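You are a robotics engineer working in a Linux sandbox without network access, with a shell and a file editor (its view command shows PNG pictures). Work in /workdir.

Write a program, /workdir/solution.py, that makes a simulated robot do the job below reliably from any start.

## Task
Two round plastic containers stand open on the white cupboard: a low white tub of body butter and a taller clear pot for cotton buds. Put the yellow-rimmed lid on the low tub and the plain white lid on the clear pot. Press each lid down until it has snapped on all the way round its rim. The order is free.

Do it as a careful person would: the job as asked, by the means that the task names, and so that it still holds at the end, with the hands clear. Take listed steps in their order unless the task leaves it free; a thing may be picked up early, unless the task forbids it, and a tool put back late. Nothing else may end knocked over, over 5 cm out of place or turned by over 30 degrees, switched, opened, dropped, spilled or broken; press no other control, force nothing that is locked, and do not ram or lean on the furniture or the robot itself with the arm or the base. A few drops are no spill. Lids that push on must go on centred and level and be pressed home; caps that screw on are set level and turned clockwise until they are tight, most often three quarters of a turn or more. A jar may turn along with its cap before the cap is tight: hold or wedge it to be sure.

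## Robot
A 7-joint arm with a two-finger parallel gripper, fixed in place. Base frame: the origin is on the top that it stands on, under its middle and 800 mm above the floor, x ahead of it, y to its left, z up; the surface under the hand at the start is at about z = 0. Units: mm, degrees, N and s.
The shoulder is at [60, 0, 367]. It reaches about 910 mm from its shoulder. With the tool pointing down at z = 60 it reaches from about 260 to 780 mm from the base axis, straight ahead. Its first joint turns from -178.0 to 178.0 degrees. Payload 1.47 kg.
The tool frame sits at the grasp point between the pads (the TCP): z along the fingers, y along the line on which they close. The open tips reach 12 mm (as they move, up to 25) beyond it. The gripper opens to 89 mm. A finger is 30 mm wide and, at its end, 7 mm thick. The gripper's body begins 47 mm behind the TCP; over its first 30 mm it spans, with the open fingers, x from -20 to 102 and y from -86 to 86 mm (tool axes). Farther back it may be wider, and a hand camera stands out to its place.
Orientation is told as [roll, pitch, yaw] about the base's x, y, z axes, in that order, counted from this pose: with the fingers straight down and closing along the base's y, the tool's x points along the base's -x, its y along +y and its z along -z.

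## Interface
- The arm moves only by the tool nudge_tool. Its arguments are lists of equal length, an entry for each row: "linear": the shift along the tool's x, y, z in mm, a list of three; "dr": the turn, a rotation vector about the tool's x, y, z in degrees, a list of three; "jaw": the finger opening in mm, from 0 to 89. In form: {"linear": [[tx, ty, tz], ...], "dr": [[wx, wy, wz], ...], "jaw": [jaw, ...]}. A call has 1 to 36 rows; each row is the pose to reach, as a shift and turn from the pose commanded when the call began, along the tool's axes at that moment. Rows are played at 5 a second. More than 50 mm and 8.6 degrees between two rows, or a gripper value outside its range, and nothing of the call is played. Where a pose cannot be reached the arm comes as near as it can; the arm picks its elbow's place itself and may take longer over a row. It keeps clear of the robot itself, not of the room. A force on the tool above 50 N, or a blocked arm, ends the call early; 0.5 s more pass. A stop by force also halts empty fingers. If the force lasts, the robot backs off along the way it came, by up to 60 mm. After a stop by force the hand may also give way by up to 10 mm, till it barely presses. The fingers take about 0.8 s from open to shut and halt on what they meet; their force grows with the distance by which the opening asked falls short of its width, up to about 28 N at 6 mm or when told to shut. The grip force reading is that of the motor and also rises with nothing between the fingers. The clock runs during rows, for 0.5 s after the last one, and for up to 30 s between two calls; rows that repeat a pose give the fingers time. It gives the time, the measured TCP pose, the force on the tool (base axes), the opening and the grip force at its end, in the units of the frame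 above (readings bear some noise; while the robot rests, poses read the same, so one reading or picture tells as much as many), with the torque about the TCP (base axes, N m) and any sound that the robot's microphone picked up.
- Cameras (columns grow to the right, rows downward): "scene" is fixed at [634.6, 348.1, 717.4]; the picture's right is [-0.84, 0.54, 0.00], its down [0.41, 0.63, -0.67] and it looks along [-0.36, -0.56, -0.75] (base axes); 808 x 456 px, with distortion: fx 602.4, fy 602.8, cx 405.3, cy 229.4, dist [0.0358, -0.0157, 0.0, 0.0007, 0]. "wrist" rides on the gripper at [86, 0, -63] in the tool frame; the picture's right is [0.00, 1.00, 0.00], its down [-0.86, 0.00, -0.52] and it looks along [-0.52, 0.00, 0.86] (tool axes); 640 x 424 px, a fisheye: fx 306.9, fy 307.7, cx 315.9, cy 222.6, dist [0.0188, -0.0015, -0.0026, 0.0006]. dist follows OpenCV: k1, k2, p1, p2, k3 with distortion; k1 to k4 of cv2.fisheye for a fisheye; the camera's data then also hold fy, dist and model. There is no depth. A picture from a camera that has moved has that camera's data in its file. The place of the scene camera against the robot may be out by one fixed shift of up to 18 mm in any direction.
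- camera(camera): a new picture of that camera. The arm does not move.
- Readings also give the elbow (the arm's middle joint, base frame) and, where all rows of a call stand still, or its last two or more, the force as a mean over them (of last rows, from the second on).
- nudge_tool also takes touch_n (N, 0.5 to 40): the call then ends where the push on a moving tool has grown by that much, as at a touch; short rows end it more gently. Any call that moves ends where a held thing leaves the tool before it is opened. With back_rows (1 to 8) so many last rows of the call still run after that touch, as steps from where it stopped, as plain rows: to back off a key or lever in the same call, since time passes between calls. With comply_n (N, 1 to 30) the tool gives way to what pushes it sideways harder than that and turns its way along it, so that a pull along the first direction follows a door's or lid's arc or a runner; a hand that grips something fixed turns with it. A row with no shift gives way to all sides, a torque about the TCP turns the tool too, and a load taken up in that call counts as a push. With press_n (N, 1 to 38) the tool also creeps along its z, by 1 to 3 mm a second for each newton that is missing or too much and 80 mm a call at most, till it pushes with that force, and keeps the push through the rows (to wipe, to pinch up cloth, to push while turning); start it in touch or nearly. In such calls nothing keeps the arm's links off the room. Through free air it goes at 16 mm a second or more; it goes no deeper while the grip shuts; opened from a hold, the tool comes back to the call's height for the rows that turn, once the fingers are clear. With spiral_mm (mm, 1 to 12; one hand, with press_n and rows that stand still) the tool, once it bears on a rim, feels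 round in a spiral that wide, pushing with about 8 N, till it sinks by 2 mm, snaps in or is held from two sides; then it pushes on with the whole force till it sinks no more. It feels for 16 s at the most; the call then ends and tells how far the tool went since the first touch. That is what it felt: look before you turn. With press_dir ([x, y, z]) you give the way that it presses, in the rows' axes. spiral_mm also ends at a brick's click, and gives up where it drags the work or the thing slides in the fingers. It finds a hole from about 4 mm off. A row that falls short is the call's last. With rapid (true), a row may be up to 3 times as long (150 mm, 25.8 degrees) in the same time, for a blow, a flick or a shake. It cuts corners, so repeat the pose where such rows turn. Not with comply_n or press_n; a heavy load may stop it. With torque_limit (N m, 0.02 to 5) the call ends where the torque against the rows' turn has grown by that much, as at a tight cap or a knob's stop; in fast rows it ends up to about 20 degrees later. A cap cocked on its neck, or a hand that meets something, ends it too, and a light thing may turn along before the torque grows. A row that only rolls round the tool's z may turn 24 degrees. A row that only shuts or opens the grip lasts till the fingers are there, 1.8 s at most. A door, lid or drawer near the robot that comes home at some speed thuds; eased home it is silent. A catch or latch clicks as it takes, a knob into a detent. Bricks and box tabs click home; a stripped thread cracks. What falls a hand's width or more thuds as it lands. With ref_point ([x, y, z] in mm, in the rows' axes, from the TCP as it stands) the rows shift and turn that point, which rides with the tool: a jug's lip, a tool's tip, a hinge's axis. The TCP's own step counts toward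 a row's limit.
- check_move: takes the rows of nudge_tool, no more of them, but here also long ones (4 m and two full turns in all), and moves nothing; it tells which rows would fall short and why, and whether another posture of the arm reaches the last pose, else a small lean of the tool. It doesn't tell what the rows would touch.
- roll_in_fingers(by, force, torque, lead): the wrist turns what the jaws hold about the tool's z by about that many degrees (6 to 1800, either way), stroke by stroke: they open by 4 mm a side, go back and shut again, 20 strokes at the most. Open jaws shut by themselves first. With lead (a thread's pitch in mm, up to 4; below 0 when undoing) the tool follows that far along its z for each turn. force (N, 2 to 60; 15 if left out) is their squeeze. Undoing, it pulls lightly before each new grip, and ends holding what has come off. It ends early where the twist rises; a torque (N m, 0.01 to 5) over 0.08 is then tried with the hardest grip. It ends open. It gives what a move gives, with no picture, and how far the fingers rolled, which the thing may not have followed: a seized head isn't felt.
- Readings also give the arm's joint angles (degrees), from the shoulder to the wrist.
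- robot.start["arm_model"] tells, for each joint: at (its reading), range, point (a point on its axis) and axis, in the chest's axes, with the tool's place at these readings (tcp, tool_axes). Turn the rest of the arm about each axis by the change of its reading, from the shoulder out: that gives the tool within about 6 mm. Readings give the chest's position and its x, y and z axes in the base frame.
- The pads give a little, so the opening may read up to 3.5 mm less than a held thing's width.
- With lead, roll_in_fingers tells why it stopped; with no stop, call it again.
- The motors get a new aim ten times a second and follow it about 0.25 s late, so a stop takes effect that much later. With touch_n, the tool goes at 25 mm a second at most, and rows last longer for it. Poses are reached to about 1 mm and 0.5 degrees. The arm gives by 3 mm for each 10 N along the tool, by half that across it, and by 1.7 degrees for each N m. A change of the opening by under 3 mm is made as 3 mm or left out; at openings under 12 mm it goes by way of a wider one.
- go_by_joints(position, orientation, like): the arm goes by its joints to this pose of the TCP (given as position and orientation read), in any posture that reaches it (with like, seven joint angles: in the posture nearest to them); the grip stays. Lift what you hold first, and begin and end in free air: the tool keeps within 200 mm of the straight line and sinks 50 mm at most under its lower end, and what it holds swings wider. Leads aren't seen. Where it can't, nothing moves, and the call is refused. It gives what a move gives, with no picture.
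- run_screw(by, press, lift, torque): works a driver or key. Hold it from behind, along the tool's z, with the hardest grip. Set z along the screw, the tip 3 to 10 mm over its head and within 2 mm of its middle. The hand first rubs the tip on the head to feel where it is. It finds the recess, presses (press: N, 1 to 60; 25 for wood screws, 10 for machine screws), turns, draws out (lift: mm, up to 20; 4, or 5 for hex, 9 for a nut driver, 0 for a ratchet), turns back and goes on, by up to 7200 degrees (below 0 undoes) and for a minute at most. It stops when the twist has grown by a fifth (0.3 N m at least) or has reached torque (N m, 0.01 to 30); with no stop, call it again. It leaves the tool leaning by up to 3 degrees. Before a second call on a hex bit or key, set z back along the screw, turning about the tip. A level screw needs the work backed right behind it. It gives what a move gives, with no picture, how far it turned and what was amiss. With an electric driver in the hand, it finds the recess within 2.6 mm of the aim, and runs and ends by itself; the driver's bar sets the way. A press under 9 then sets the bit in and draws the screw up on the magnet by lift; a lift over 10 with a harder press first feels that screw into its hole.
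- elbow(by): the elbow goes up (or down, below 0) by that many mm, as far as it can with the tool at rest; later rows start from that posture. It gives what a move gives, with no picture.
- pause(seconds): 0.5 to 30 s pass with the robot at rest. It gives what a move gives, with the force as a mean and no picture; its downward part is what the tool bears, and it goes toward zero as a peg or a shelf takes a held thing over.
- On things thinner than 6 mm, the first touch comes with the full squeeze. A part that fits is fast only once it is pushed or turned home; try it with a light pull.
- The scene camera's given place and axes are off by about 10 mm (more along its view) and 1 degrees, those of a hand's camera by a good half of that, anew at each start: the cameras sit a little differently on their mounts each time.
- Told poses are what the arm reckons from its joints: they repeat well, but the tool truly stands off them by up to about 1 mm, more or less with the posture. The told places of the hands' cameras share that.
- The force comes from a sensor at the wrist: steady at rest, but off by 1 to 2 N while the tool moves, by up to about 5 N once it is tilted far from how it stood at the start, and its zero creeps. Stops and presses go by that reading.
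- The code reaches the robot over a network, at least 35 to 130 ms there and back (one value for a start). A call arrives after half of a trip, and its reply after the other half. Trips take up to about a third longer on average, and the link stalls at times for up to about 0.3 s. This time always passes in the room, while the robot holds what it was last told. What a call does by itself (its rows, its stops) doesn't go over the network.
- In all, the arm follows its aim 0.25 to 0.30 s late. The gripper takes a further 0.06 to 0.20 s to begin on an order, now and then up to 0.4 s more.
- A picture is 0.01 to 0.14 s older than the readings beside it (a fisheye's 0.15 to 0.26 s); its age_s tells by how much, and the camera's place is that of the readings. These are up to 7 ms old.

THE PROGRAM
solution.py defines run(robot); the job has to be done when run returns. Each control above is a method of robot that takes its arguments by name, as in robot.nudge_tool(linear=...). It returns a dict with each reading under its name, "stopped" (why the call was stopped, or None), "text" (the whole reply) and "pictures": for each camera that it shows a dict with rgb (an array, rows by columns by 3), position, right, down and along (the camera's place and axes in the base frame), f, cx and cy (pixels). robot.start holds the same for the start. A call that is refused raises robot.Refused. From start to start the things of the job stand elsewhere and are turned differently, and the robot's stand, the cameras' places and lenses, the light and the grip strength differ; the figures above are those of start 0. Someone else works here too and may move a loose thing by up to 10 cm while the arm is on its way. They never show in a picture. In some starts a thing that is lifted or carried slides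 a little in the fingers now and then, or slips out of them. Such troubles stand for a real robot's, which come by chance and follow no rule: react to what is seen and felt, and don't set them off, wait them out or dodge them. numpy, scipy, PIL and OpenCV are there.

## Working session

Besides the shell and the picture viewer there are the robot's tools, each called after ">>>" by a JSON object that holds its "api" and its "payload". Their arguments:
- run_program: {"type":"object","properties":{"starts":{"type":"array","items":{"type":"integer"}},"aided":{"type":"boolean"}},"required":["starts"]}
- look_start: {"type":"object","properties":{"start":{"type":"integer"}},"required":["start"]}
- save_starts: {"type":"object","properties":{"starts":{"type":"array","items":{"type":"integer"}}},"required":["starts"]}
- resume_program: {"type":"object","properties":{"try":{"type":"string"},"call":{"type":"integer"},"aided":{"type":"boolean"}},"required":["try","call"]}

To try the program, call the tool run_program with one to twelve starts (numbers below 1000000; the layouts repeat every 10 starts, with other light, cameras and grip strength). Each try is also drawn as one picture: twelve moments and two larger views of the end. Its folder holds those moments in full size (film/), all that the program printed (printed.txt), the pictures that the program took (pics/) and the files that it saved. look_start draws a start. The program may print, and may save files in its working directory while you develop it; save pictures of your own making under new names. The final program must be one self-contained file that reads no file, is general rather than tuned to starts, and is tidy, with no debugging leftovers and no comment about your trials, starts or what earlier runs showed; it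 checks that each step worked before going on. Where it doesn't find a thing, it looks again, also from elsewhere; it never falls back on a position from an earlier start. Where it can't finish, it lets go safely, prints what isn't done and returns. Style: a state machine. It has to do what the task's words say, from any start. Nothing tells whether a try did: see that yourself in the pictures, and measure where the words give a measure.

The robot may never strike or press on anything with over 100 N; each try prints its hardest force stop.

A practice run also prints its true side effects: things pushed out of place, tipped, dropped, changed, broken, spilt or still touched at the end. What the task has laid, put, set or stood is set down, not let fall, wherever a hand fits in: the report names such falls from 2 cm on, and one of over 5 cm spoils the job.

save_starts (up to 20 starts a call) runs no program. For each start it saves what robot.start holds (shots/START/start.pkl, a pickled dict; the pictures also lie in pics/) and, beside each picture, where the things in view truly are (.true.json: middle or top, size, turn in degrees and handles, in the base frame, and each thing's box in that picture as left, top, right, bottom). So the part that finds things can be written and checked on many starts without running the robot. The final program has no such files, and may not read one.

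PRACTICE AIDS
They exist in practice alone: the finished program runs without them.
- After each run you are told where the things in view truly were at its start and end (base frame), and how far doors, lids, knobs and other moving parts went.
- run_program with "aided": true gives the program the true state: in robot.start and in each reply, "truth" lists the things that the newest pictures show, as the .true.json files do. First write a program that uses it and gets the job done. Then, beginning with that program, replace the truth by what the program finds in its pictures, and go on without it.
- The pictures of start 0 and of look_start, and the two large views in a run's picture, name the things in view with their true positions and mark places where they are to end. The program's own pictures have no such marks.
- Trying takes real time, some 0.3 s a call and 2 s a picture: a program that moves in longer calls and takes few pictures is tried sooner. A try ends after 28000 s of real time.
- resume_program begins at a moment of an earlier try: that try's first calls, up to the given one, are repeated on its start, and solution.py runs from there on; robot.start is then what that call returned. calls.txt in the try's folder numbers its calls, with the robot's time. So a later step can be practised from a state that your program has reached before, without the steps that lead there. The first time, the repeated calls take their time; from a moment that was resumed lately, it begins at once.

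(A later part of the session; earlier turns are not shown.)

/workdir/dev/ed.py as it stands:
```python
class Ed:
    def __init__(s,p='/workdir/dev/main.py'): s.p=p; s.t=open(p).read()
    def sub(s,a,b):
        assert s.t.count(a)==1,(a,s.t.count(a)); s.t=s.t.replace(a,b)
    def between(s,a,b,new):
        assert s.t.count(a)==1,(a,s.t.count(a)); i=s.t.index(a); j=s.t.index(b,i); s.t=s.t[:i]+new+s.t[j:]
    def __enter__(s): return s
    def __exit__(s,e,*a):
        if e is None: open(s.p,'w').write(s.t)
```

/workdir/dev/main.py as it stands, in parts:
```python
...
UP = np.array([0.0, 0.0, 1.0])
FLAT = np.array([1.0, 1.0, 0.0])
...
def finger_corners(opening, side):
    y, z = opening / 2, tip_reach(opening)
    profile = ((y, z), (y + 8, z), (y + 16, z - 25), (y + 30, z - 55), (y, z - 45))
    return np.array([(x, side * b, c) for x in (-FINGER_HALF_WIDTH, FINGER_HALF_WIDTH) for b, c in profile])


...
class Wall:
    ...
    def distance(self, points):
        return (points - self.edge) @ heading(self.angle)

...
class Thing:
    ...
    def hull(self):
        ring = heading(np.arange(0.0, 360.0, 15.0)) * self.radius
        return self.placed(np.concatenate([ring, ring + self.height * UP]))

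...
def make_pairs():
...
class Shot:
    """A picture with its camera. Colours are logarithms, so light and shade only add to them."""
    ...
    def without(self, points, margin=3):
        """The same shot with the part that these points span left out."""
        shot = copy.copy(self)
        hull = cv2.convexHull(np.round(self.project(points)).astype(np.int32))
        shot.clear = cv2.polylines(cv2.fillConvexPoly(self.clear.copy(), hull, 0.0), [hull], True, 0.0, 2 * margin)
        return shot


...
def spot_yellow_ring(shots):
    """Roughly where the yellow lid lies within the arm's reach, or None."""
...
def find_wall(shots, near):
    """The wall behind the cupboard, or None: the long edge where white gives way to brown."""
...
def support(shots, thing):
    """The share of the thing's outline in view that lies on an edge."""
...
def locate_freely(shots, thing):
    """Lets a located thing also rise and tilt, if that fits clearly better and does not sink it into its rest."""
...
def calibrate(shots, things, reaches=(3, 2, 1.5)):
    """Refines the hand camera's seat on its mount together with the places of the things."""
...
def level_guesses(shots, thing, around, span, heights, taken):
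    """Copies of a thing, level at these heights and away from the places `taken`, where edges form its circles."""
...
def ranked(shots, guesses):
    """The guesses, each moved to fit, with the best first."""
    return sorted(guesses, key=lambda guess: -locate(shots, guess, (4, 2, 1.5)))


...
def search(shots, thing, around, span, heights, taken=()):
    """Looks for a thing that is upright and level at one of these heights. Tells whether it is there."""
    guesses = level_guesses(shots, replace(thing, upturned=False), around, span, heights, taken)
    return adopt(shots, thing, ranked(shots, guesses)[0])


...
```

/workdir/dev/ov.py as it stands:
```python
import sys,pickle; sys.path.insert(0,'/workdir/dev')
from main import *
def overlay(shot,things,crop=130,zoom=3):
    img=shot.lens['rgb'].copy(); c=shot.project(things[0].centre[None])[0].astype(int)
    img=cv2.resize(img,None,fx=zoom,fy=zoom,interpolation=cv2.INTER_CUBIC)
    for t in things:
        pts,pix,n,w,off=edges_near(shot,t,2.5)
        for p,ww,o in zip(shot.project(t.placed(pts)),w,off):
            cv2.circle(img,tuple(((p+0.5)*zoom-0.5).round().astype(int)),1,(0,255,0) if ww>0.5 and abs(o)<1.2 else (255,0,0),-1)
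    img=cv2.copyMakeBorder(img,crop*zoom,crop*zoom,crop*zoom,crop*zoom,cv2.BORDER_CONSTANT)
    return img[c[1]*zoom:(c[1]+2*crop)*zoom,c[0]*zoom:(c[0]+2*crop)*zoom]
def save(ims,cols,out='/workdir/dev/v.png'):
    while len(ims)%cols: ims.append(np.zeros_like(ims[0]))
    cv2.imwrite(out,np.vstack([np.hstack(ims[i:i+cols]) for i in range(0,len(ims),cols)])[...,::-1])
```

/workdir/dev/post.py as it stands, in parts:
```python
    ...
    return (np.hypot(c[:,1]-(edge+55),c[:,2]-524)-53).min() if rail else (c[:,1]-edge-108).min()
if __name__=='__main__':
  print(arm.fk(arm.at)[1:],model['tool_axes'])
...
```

View /workdir/dev/v.png

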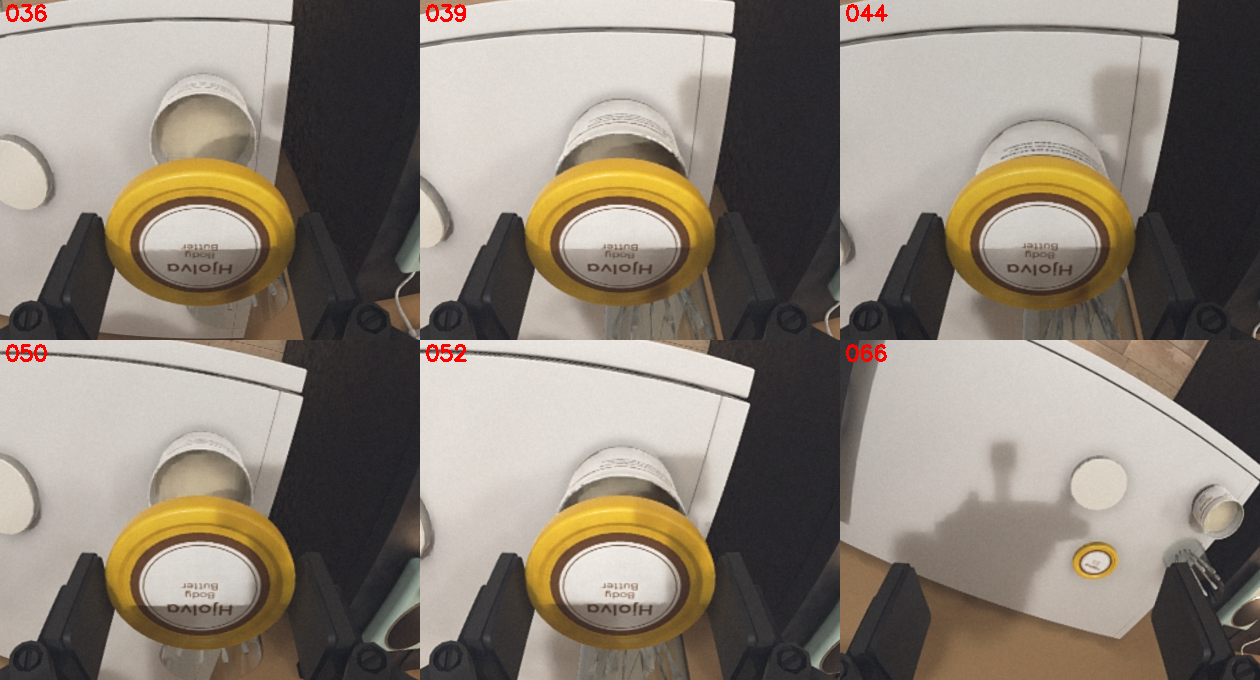

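```bash
cd /workdir/dev && cat > p14.py <<'EOF'
from ov import *
import glob,json
np.set_printoptions(precision=1,suppress=True)
fs=sorted(glob.glob('/workdir/runs/028_start1014/pics/*wrist.png'))
print([f[-13:-10] for f in fs])
def load(f):
    d=json.load(open(f[:-4]+'.json')); d['rgb']=cv2.imread(f)[...,::-1].copy(); return d
print(load(fs[-1]).keys())
sel=fs[-10:-6]+fs[-2:]
ims=[]
for f in sel:
    i=cv2.imread(f)[40:380,110:530]; cv2.putText(i,f[-13:-10],(5,20),0,0.7,(0,0,255),2); ims.append(i)
cv2.imwrite('/workdir/dev/v.png',np.vstack([np.hstack(ims[:3]),np.hstack(ims[3:])]))
EOF
python p14.py
```

```text
['000', '004', '009', '014', '019', '024', '027', '035', '038', '043', '049', '051', '080', '082', '088', '093', '098', '102', '107', '110', '118', '120', '126', '132', '134', '160', '162', '166', '171', '175', '179', '184', '186']
dict_keys(['position', 'right', 'down', 'along', 'f', 'cx', 'cy', 'fy', 'dist', 'model', 'age_s', 'rgb'])
```

View /workdir/dev/v.png

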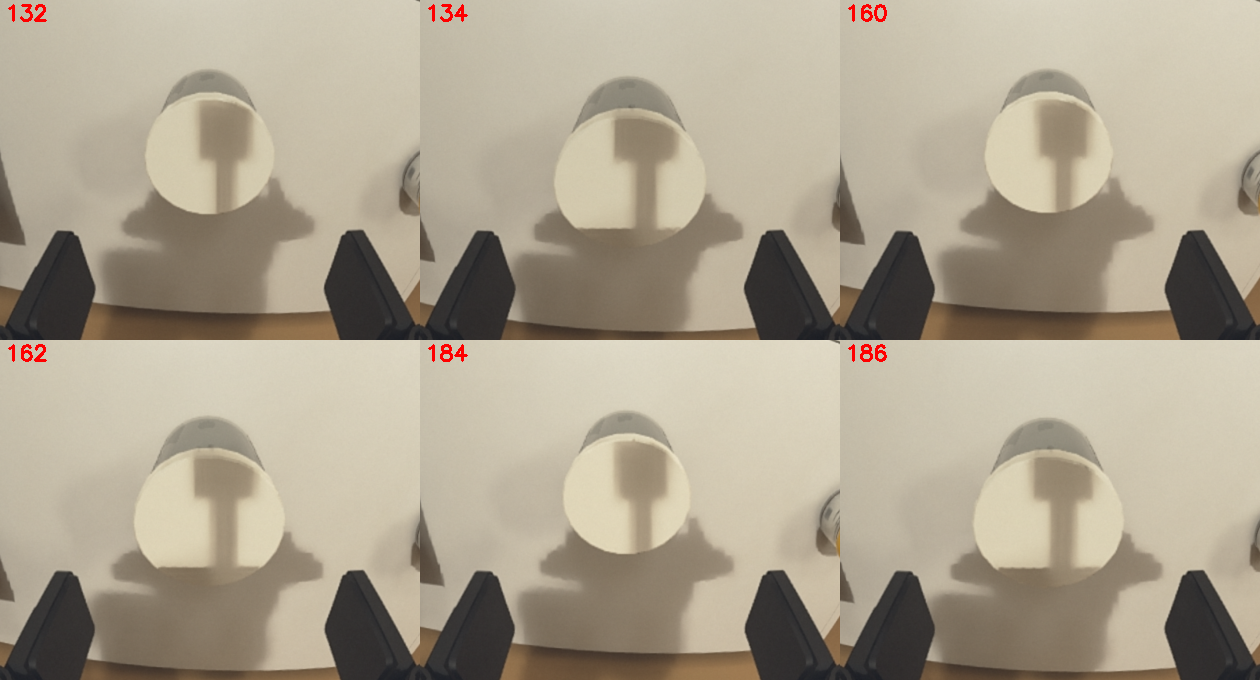

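```bash
cd /workdir/dev && cat > offl.py <<'EOF'
from ov import *
import glob,json
np.set_printoptions(precision=1,suppress=True,linewidth=170)
CAM=np.column_stack([[0,1,0],[-0.857,0,-0.515],[-0.515,0,0.857]])
def load(f,me,width=89):
    d=json.load(open(f[:-4]+'.json')); d['rgb']=cv2.imread(f)[...,::-1].copy()
    s=Shot(d,me); axes=s.told_axes@CAM.T; pos=s.told_origin-axes@[86,0,-63]
    for side in(-1,1): s=s.without(pos+finger_corners(width+3.,side)@axes.T,12)
    s.tcp=pos; s.name=f[-13:-10]; return s
def setup(run):
    fs=sorted(glob.glob(f'/workdir/runs/{run}/pics/*wrist.png'))[1:]; me=np.zeros(6)
    S=[load(f,me) for f in fs]; pairs=make_pairs(); V=S[:4]; y=pairs[0].lid
    y.centre=spot_yellow_ring(V); mid=y.centre; calibrate(V,[y],(12,8,5,3,2)); taken=[]; sh=V
    for p in pairs:
        search(sh,p.lid,mid,360,(0,),taken); taken.append(p.lid.centre); sh=[s.without(p.lid.hull()) for s in sh]
    for p in pairs: search(sh,p.box,mid,360,(0,),taken); taken.append(p.box.centre)
    T=[t for p in pairs for t in(p.lid,p.box) if t.centre is not None]
    calibrate(V,T); sup=[support(V,t) for t in T]; calibrate(S[:6],T)
    return S,pairs,sup
if __name__=='__main__':
    S,pairs,sup=setup('028_start1014'); print(np.round(sup,2),S[0].mount_error)
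    D={s.name:s for s in S}; lid=pairs[1].lid; ims=[]
    for a,b in(('132','134'),('160','162'),('184','186')):
        sh=[D[a],D[b]]
        g=ranked(sh,level_guesses(sh,lid,np.array([345,-8,0.]),60,(83.,),()))
        print(a,[(x.centre.round(1).tolist(),round(float(support(sh,x)),2)) for x in g[:2]])
        f=replace(g[0]); locate_freely(sh,f); print('   free',f.centre,f.tilt,support(sh,f))
        ims+=[overlay(s,[g[0]],crop=90,zoom=2) for s in sh]
    save(ims,3)
EOF
python offl.py
```

```text
[1.  0.8 0.9 0.8] [-1.1  6.2  5.  -0.  -0.   0.1]
132 [([344.9, -6.8, 83.0], 0.69), ([394.0, -1.3, 83.0], 0.12)]
   free [344.9  -6.8  83. ] 0.0 0.6931865148815916
160 [([344.6, -6.1, 83.0], 0.55), ([344.7, 5.5, 83.0], 0.09)]
   free [344.9  -8.   78.2] 9.630735579565007 0.6812552830517828
184 [([344.7, -6.2, 83.0], 0.59), ([334.1, 6.7, 83.0], 0.13)]
   free [344.8  -7.4  78.9] 8.58893708943485 0.6649217721865653
```

View /workdir/dev/v.png

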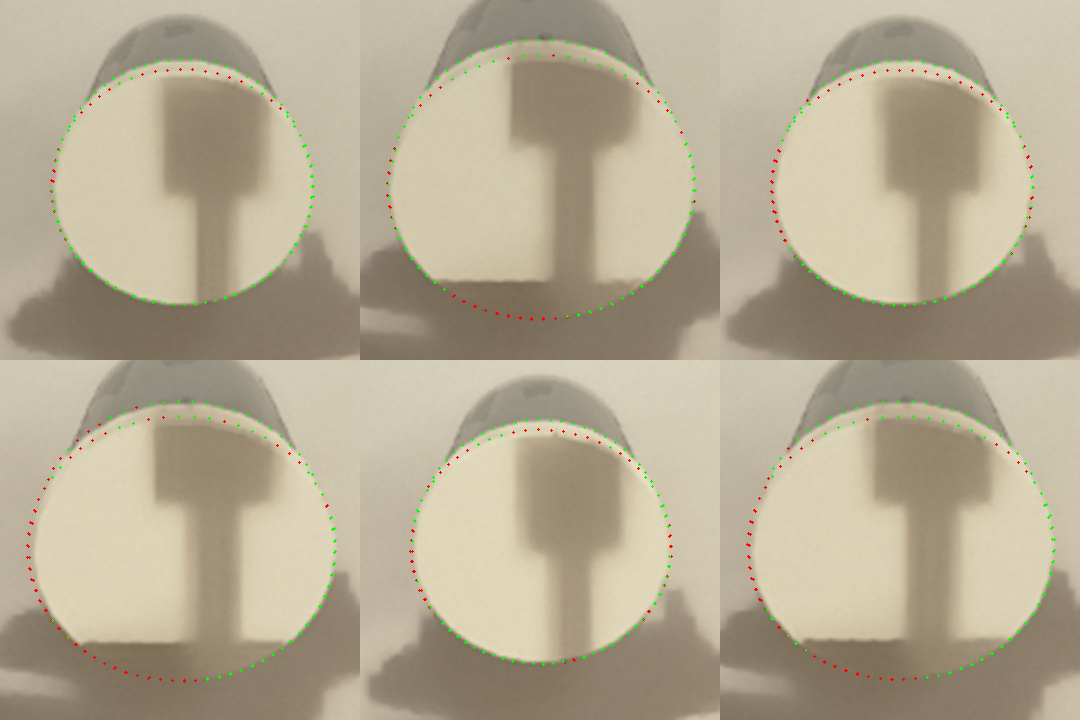

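```bash
cd /workdir/dev && cat > margins.py <<'EOF'
import glob,re,sys,collections,numpy as np
D=collections.defaultdict(list)
for f in sorted(glob.glob('/workdir/runs/*/trace.txt')):
    run=f.split('/')[3]
    if int(run[:3])<int(sys.argv[1]) or run[:3] in('021','022','023','024','025'): continue
    st=''; k=0
    for l in open(f):
        if l.startswith('STATE'): st=l.split()[1]; k=0
        if ' camera' in l: k+=1
        m=re.match(r'   (search|search_strayed|see_held_lid|locate) (\S+) .*sup ([\d.]+)',l)
        if m and not (m.group(1)=='locate' and st in('survey','inspect','turn_over')):
            D[(st,m.group(1),m.group(2),k if st in('aim','pick') else 0)].append((float(m.group(3)),run))
for k,v in sorted(D.items()):
    v.sort(); print(k,len(v),'med %.2f'%v[len(v)//2][0],'low',' '.join('%.2f(%s)'%(a,b[1:3]+b[9:]) for a,b in v[:5]))
EOF
python margins.py 18
```

```text
('aim', 'locate', 'clear', 1) 63 med 0.87 low 0.03(1923) 0.03(1929) 0.18(1925) 0.55(201009) 0.71(201007)
('aim', 'locate', 'clear', 2) 60 med 0.88 low 0.52(201009) 0.71(201003) 0.74(185) 0.74(2627) 0.75(189)
('aim', 'locate', 'low', 1) 47 med 0.66 low 0.05(1923) 0.05(2620) 0.18(1921) 0.18(1925) 0.34(201001)
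('aim', 'locate', 'low', 2) 39 med 0.64 low 0.54(1921) 0.54(201001) 0.54(2633) 0.56(201005) 0.56(2629)
('aim', 'see_held_lid', 'True', 1) 110 med 0.86 low 0.71(1929) 0.75(1929) 0.76(1929) 0.77(1929) 0.77(1929)
('aim', 'see_held_lid', 'True', 2) 99 med 0.86 low 0.73(1929) 0.74(1929) 0.75(1929) 0.76(1929) 0.76(1929)
('inspect', 'search', 'white', 0) 73 med 0.79 low 0.60(2633) 0.66(2627) 0.67(201008) 0.68(1921) 0.68(201005)
('inspect', 'search', 'yellow-rimmed', 0) 70 med 0.97 low 0.88(201007) 0.89(2627) 0.90(1817) 0.91(2637) 0.91(291010)
('pick', 'locate', 'white', 1) 70 med 0.84 low 0.06(1924) 0.41(1927) 0.43(1927) 0.45(1927) 0.45(1927)
('pick', 'locate', 'white', 2) 72 med 0.80 low 0.50(1817) 0.51(183) 0.53(1817) 0.54(182) 0.60(1810)
('pick', 'locate', 'yellow-rimmed', 1) 65 med 0.99 low 0.07(1924) 0.54(2732) 0.64(1921) 0.66(1921) 0.73(2731)
('pick', 'locate', 'yellow-rimmed', 2) 98 med 0.88 low 0.48(1921) 0.54(2637) 0.59(2629) 0.62(2633) 0.70(201009)
('seat', 'see_held_lid', 'True', 0) 93 med 0.87 low 0.76(201004) 0.77(1921) 0.79(1929) 0.80(1929) 0.80(201003)
('survey', 'search', 'clear', 0) 139 med 0.76 low 0.00(2629) 0.00(2629) 0.53(186) 0.53(186) 0.53(201000)
('survey', 'search', 'low', 0) 77 med 0.74 low 0.00(1929) 0.58(1925) 0.58(1927) 0.58(1927) 0.58(1927)
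('survey', 'search', 'white', 0) 129 med 0.90 low 0.55(1927) 0.56(1927) 0.56(1927) 0.57(1927) 0.57(1929)
('survey', 'search', 'yellow-rimmed', 0) 126 med 0.97 low 0.00(1929) 0.00(1929) 0.00(1929) 0.00(1929) 0.00(1929)
('survey', 'search_strayed', 'white', 0) 16 med 0.80 low 0.40(2629) 0.45(2629) 0.68(2637) 0.70(2730) 0.72(2730)
('survey', 'search_strayed', 'yellow-rimmed', 0) 15 med 0.96 low 0.82(2732) 0.89(2627) 0.90(2637) 0.92(2633) 0.94(2627)
('turn_over', 'search_strayed', 'white', 0) 7 med 0.88 low 0.84(2637) 0.85(2637) 0.87(2633) 0.88(2730) 0.89(2731)
('turn_over', 'search_strayed', 'yellow-rimmed', 0) 6 med 0.99 low 0.98(2633) 0.98(2732) 0.99(2629) 0.99(2633) 0.99(2637)
```

```bash
cd /workdir/dev && cat > e35.py <<'EOF'
from ed import Ed
with Ed() as e:
    e.sub("""lid, lid.centre, 60.0, (pair.seat_z,)):
            return 'survey'
        pair.box.centre = lid.centre * FLAT
""","""lid, lid.centre, 60.0, pair.seat_z + np.arange(-3.0, 2.0, 1.5)):
            return 'survey'
        pair.box.centre = lid.centre * FLAT
        lid.centre = pair.box.centre + pair.seat_z * UP
""")
EOF
python e35.py; cat > insp.py <<'EOF'
from offl import *
from multiprocessing import Pool
def one(s):
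    S,pairs,sup=setup(f'028_start{s}'); out=[]
    for a,b in zip(S,S[1:]):
        if abs(a.tcp[2]-185)<3 and abs(b.tcp[2]-155)<3:
            r=[]
            for H in((83.,),83+np.arange(-3,2,1.5)):
                l=replace(pairs[1].lid); search([a,b],l,b.tcp*FLAT,60,H); r.append('none' if l.centre is None else '%.2f z%.1f'%(support([a,b],l),l.centre[2]))
            out.append(' -> '.join(r))
    return f'{s} {np.round(sup,2).tolist()} '+' | '.join(out)
with Pool(2) as P: print('\n'.join(P.map(one,range(1010,1020))))
EOF
python insp.py
```

```text
1010 [0.99, 0.82, 0.93, 0.62] 0.91 z83.0 -> 0.91 z83.0 | 0.82 z83.0 -> 0.90 z81.5
1011 [0.99, 0.71, 0.89, 0.85] 0.82 z83.0 -> 0.82 z83.0 | 0.73 z83.0 -> 0.80 z81.5
1012 [0.97, 0.7, 0.91, 0.79] 0.81 z83.0 -> 0.81 z83.0 | 0.73 z83.0 -> 0.83 z81.5
1013 [0.98, 0.72, 0.9, 0.64] 0.80 z83.0 -> 0.80 z83.0 | 0.73 z83.0 -> 0.82 z81.5
1014 [0.99, 0.75, 0.89, 0.85] 0.70 z83.0 -> 0.73 z81.5 | none -> 0.69 z81.5 | 0.59 z83.0 -> 0.73 z81.5
1015 [0.99, 0.69, 0.89, 0.87] 0.82 z83.0 -> 0.83 z81.5 | 0.74 z83.0 -> 0.84 z81.5
1016 [0.99, 0.6, 0.9, 0.61] 0.87 z83.0 -> 0.87 z83.0 | 0.87 z83.0 -> 0.88 z81.5
1017 [0.97, 0.62, 0.89, 0.75] 0.82 z83.0 -> 0.82 z83.0 | 0.74 z83.0 -> 0.82 z81.5
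1018 [0.99, 0.74, 0.89, 0.84] 0.82 z83.0 -> 0.82 z83.0 | 0.75 z83.0 -> 0.82 z81.5
1019 [0.99, 0.77, 0.9, 0.89] 0.82 z83.0 -> 0.82 z83.0 | 0.69 z83.0 -> 0.81 z81.5
```

>>> {"api": "save_starts", "payload": {"starts": [2000,2001,2002,2003,2004,2005,2006,2007,2008,2009,2010,2011,2012,2013,2014,2015,2016,2017,2018,2019]}}

```text
shots/2000: start.pkl, pics/000_scene.true.json, pics/000_wrist.true.json
shots/2001: start.pkl, pics/000_scene.true.json, pics/000_wrist.true.json
shots/2002: start.pkl, pics/000_scene.true.json, pics/000_wrist.true.json
shots/2003: start.pkl, pics/000_scene.true.json, pics/000_wrist.true.json
shots/2004: start.pkl, pics/000_scene.true.json, pics/000_wrist.true.json
shots/2005: start.pkl, pics/000_scene.true.json, pics/000_wrist.true.json
shots/2006: start.pkl, pics/000_scene.true.json, pics/000_wrist.true.json
shots/2007: start.pkl, pics/000_scene.true.json, pics/000_wrist.true.json
shots/2008: start.pkl, pics/000_scene.true.json, pics/000_wrist.true.json
shots/2009: start.pkl, pics/000_scene.true.json, pics/000_wrist.true.json
shots/2010: start.pkl, pics/000_scene.true.json, pics/000_wrist.true.json
shots/2011: start.pkl, pics/000_scene.true.json, pics/000_wrist.true.json
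shots/2012: start.pkl, pics/000_scene.true.json, pics/000_wrist.true.json
shots/2013: start.pkl, pics/000_scene.true.json, pics/000_wrist.true.json
shots/2014: start.pkl, pics/000_scene.true.json, pics/000_wrist.true.json
shots/2015: start.pkl, pics/000_scene.true.json, pics/000_wrist.true.json
shots/2016: start.pkl, pics/000_scene.true.json, pics/000_wrist.true.json
shots/2017: start.pkl, pics/000_scene.true.json, pics/000_wrist.true.json
shots/2018: start.pkl, pics/000_scene.true.json, pics/000_wrist.true.json
shots/2019: start.pkl, pics/000_scene.true.json, pics/000_wrist.true.json
```

>>> {"api": "save_starts", "payload": {"starts": [2020,2021,2022,2023,2024,2025,2026,2027,2028,2029,2030,2031,2032,2033,2034,2035,2036,2037,2038,2039]}}

```text
shots/2020: start.pkl, pics/000_scene.true.json, pics/000_wrist.true.json
shots/2021: start.pkl, pics/000_scene.true.json, pics/000_wrist.true.json
shots/2022: start.pkl, pics/000_scene.true.json, pics/000_wrist.true.json
shots/2023: start.pkl, pics/000_scene.true.json, pics/000_wrist.true.json
shots/2024: start.pkl, pics/000_scene.true.json, pics/000_wrist.true.json
shots/2025: start.pkl, pics/000_scene.true.json, pics/000_wrist.true.json
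shots/2026: start.pkl, pics/000_scene.true.json, pics/000_wrist.true.json
shots/2027: start.pkl, pics/000_scene.true.json, pics/000_wrist.true.json
shots/2028: start.pkl, pics/000_scene.true.json, pics/000_wrist.true.json
shots/2029: start.pkl, pics/000_scene.true.json, pics/000_wrist.true.json
shots/2030: start.pkl, pics/000_scene.true.json, pics/000_wrist.true.json
shots/2031: start.pkl, pics/000_scene.true.json, pics/000_wrist.true.json
shots/2032: start.pkl, pics/000_scene.true.json, pics/000_wrist.true.json
shots/2033: start.pkl, pics/000_scene.true.json, pics/000_wrist.true.json
shots/2034: start.pkl, pics/000_scene.true.json, pics/000_wrist.true.json
shots/2035: start.pkl, pics/000_scene.true.json, pics/000_wrist.true.json
shots/2036: start.pkl, pics/000_scene.true.json, pics/000_wrist.true.json
shots/2037: start.pkl, pics/000_scene.true.json, pics/000_wrist.true.json
shots/2038: start.pkl, pics/000_scene.true.json, pics/000_wrist.true.json
shots/2039: start.pkl, pics/000_scene.true.json, pics/000_wrist.true.json
```

>>> {"api": "save_starts", "payload": {"starts": [2040,2041,2042,2043,2044,2045,2046,2047,2048,2049,2050,2051,2052,2053,2054,2055,2056,2057,2058,2059]}}

```text
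shots/2040: start.pkl, pics/000_scene.true.json, pics/000_wrist.true.json
shots/2041: start.pkl, pics/000_scene.true.json, pics/000_wrist.true.json
shots/2042: start.pkl, pics/000_scene.true.json, pics/000_wrist.true.json
shots/2043: start.pkl, pics/000_scene.true.json, pics/000_wrist.true.json
shots/2044: start.pkl, pics/000_scene.true.json, pics/000_wrist.true.json
shots/2045: start.pkl, pics/000_scene.true.json, pics/000_wrist.true.json
shots/2046: start.pkl, pics/000_scene.true.json, pics/000_wrist.true.json
shots/2047: start.pkl, pics/000_scene.true.json, pics/000_wrist.true.json
shots/2048: start.pkl, pics/000_scene.true.json, pics/000_wrist.true.json
shots/2049: start.pkl, pics/000_scene.true.json, pics/000_wrist.true.json
shots/2050: start.pkl, pics/000_scene.true.json, pics/000_wrist.true.json
shots/2051: start.pkl, pics/000_scene.true.json, pics/000_wrist.true.json
shots/2052: start.pkl, pics/000_scene.true.json, pics/000_wrist.true.json
shots/2053: start.pkl, pics/000_scene.true.json, pics/000_wrist.true.json
shots/2054: start.pkl, pics/000_scene.true.json, pics/000_wrist.true.json
shots/2055: start.pkl, pics/000_scene.true.json, pics/000_wrist.true.json
shots/2056: start.pkl, pics/000_scene.true.json, pics/000_wrist.true.json
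shots/2057: start.pkl, pics/000_scene.true.json, pics/000_wrist.true.json
shots/2058: start.pkl, pics/000_scene.true.json, pics/000_wrist.true.json
shots/2059: start.pkl, pics/000_scene.true.json, pics/000_wrist.true.json
```

```bash
cd /workdir/dev && cat > ori.py <<'EOF'
from ov import *
import glob,json
from multiprocessing import Pool
np.set_printoptions(precision=0,suppress=True)
LID={0:(400,-150),1:(450,-150),2:(400,-150),3:(450,-150),4:(450,-150),5:(424,212),6:(450,-100),7:(450,-150),8:(400,-150),9:(400,-150)}
def one(s):
    st=pickle.load(open(f'/workdir/shots/{s}/start.pkl','rb')); shots=[Shot(p) for p in st['pictures'].values()]
    m=spot_yellow_ring(shots); w=None if m is None else find_wall(shots,m); t=np.array([*LID[s%10],0.])
    return s,np.array(st['position']),None if m is None else round(float(np.linalg.norm(m-t))),None if w is None else (round(float(w.angle)),round(float(w.distance(t))))
with Pool(2) as P: R=P.map(one,range(2000,2060))
for k in range(10): print(k,' | '.join(f'{s} e{e} w{w}' for s,p,e,w in R if s%10==k))
print([ (s,p) for s,p,e,w in R if e is None or w is None or e>30])
print('max z',max(p[2] for _,p,_,_ in R),'min z',min(p[2] for _,p,_,_ in R))
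EOF
python ori.py
```

```text
0 2000 e11 w(90, 126) | 2010 e6 w(90, 138) | 2020 e16 w(93, 125) | 2030 e6 w(90, 130) | 2040 e2 w(91, 134) | 2050 e4 w(90, 134)
1 2001 e3 w(90, 142) | 2011 e14 w(90, 134) | 2021 e30 w(90, 154) | 2031 e18 w(91, 118) | 2041 e14 w(90, 138) | 2051 e3 w(90, 154)
2 2002 e10 w(90, 146) | 2012 e13 w(90, 146) | 2022 e8 w(88, 146) | 2032 e6 w(91, 130) | 2042 e17 w(94, 127) | 2052 e10 w(90, 134)
3 2003 e22 w(92, 137) | 2013 e14 w(90, 138) | 2023 e19 w(90, 130) | 2033 e28 w(90, 114) | 2043 e15 w(92, 135) | 2053 e24 w(92, 153)
4 2004 e20 w(100, 133) | 2014 e12 w(99, 111) | 2024 e23 w(90, 150) | 2034 e8 w(92, 150) | 2044 e18 w(88, 158) | 2054 e17 w(92, 146)
5 2005 e13 w(136, 142) | 2015 e14 w(136, 137) | 2025 e4 w(137, 133) | 2035 e4 w(136, 125) | 2045 e28 w(136, 132) | 2055 e6 w(136, 132)
6 2006 e36 w(90, 140) | 2016 e4 w(92, 172) | 2026 e13 w(96, 131) | 2036 e13 w(90, 124) | 2046 e14 w(91, 136) | 2056 e29 w(91, 108)
7 2007 e6 w(90, 146) | 2017 e30 w(91, 146) | 2027 e10 w(90, 174) | 2037 e17 w(90, 138) | 2047 e14 w(93, 125) | 2057 e6 w(90, 142)
8 2008 e2 w(91, 138) | 2018 e35 w(91, 133) | 2028 e38 w(93, 108) | 2038 e39 w(91, 137) | 2048 e15 w(93, 146) | 2058 e8 w(91, 142)
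9 2009 e7 w(94, 142) | 2019 e11 w(90, 126) | 2029 e15 w(90, 134) | 2039 e4 w(90, 142) | 2049 e11 w(90, 126) | 2059 e27 w(90, 106)
[(2006, array([ 297., -118.,  296.])), (2018, array([344., 113., 291.])), (2028, array([348., 170., 307.])), (2038, array([ 450., -107.,  283.]))]
max z 375.1 min z 247.2
```

```bash
cd /workdir/dev && cat > ext.py <<'EOF'
from ov import *
np.set_printoptions(precision=0,suppress=True,linewidth=200)
R=[]
for s in list(range(2000,2060)):
    st=pickle.load(open(f'/workdir/shots/{s}/start.pkl','rb')); R.append((s,np.array(st['joint angles']),np.array(st['position']),st['orientation'][2]))
J=np.array([r[1] for r in R]); print(J.min(0),np.median(J,0),J.max(0))
import glob
for f in ('020_start1006','029_start1010'):
    l=pickle.load(open(f'/workdir/runs/{f}/log.pkl','rb')); print(f,np.array(l[0][2]['joint angles']),np.array(l[0][2]['position']))
ref=np.array([10,0,0,120,0,60,-50.])
for s,j,p,y in sorted(R,key=lambda r:-np.abs(r[1]-ref).sum())[:14]: print(s,j,p,round(y))
EOF
python ext.py; cd ..; cat dev/main.py dev/shim.py > solution.py
```

```text
[-107.  -54. -114.   86.  -34.   53. -161.] [  33.  -20.    6.  130.   -0.   65. -136.] [ 93.  60.  91. 161.  56.  90. 173.]
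020_start1006 [-25. -43.  -1. 149.  -1.  74. 154.] [ 298. -118.  348.]
029_start1010 [-48. -42.   7. 145.   5.  77. 136.] [ 272. -170.  369.]
2016 [  93.   59. -107.  130.   56.   82.  141.] [462.  28. 278.] 0
2051 [  87.   60. -114.  125.   53.   90.  136.] [463.  -7. 333.] 0
2038 [-104.  -54.   73.  130.   52.   79.  124.] [ 450. -107.  283.] 0
2034 [-101.  -54.   70.  128.   50.   82.  127.] [454. -88. 305.] 0
2053 [-107.  -51.   73.  130.   50.   77.  122.] [ 444. -133.  284.] 0
2048 [-106.  -52.   68.  126.   47.   83.  123.] [ 444. -130.  328.] 0
2043 [-93. -51.  67. 126.  46.  82. 135.] [461. -45. 328.] 0
2006 [-51. -44.  22. 156.  17.  67. 138.] [ 297. -118.  296.] 0
2057 [-60. -31.  28. 136.  15.  74. 140.] [ 361. -152.  369.] 0
2003 [-59. -30.  26. 139.  14.  69. 139.] [ 358. -158.  343.] 0
2037 [-50. -43.  12. 148.   8.  74. 136.] [ 280. -156.  352.] 0
2019 [-59. -25.  26. 146.  13.  57. 138.] [ 349. -177.  282.] 0
2029 [-50. -43.  10. 145.   7.  77. 136.] [ 278. -159.  369.] 0
2052 [-40. -22.  30. 128.  11.  71. 164.] [439. -40. 369.] 0
```

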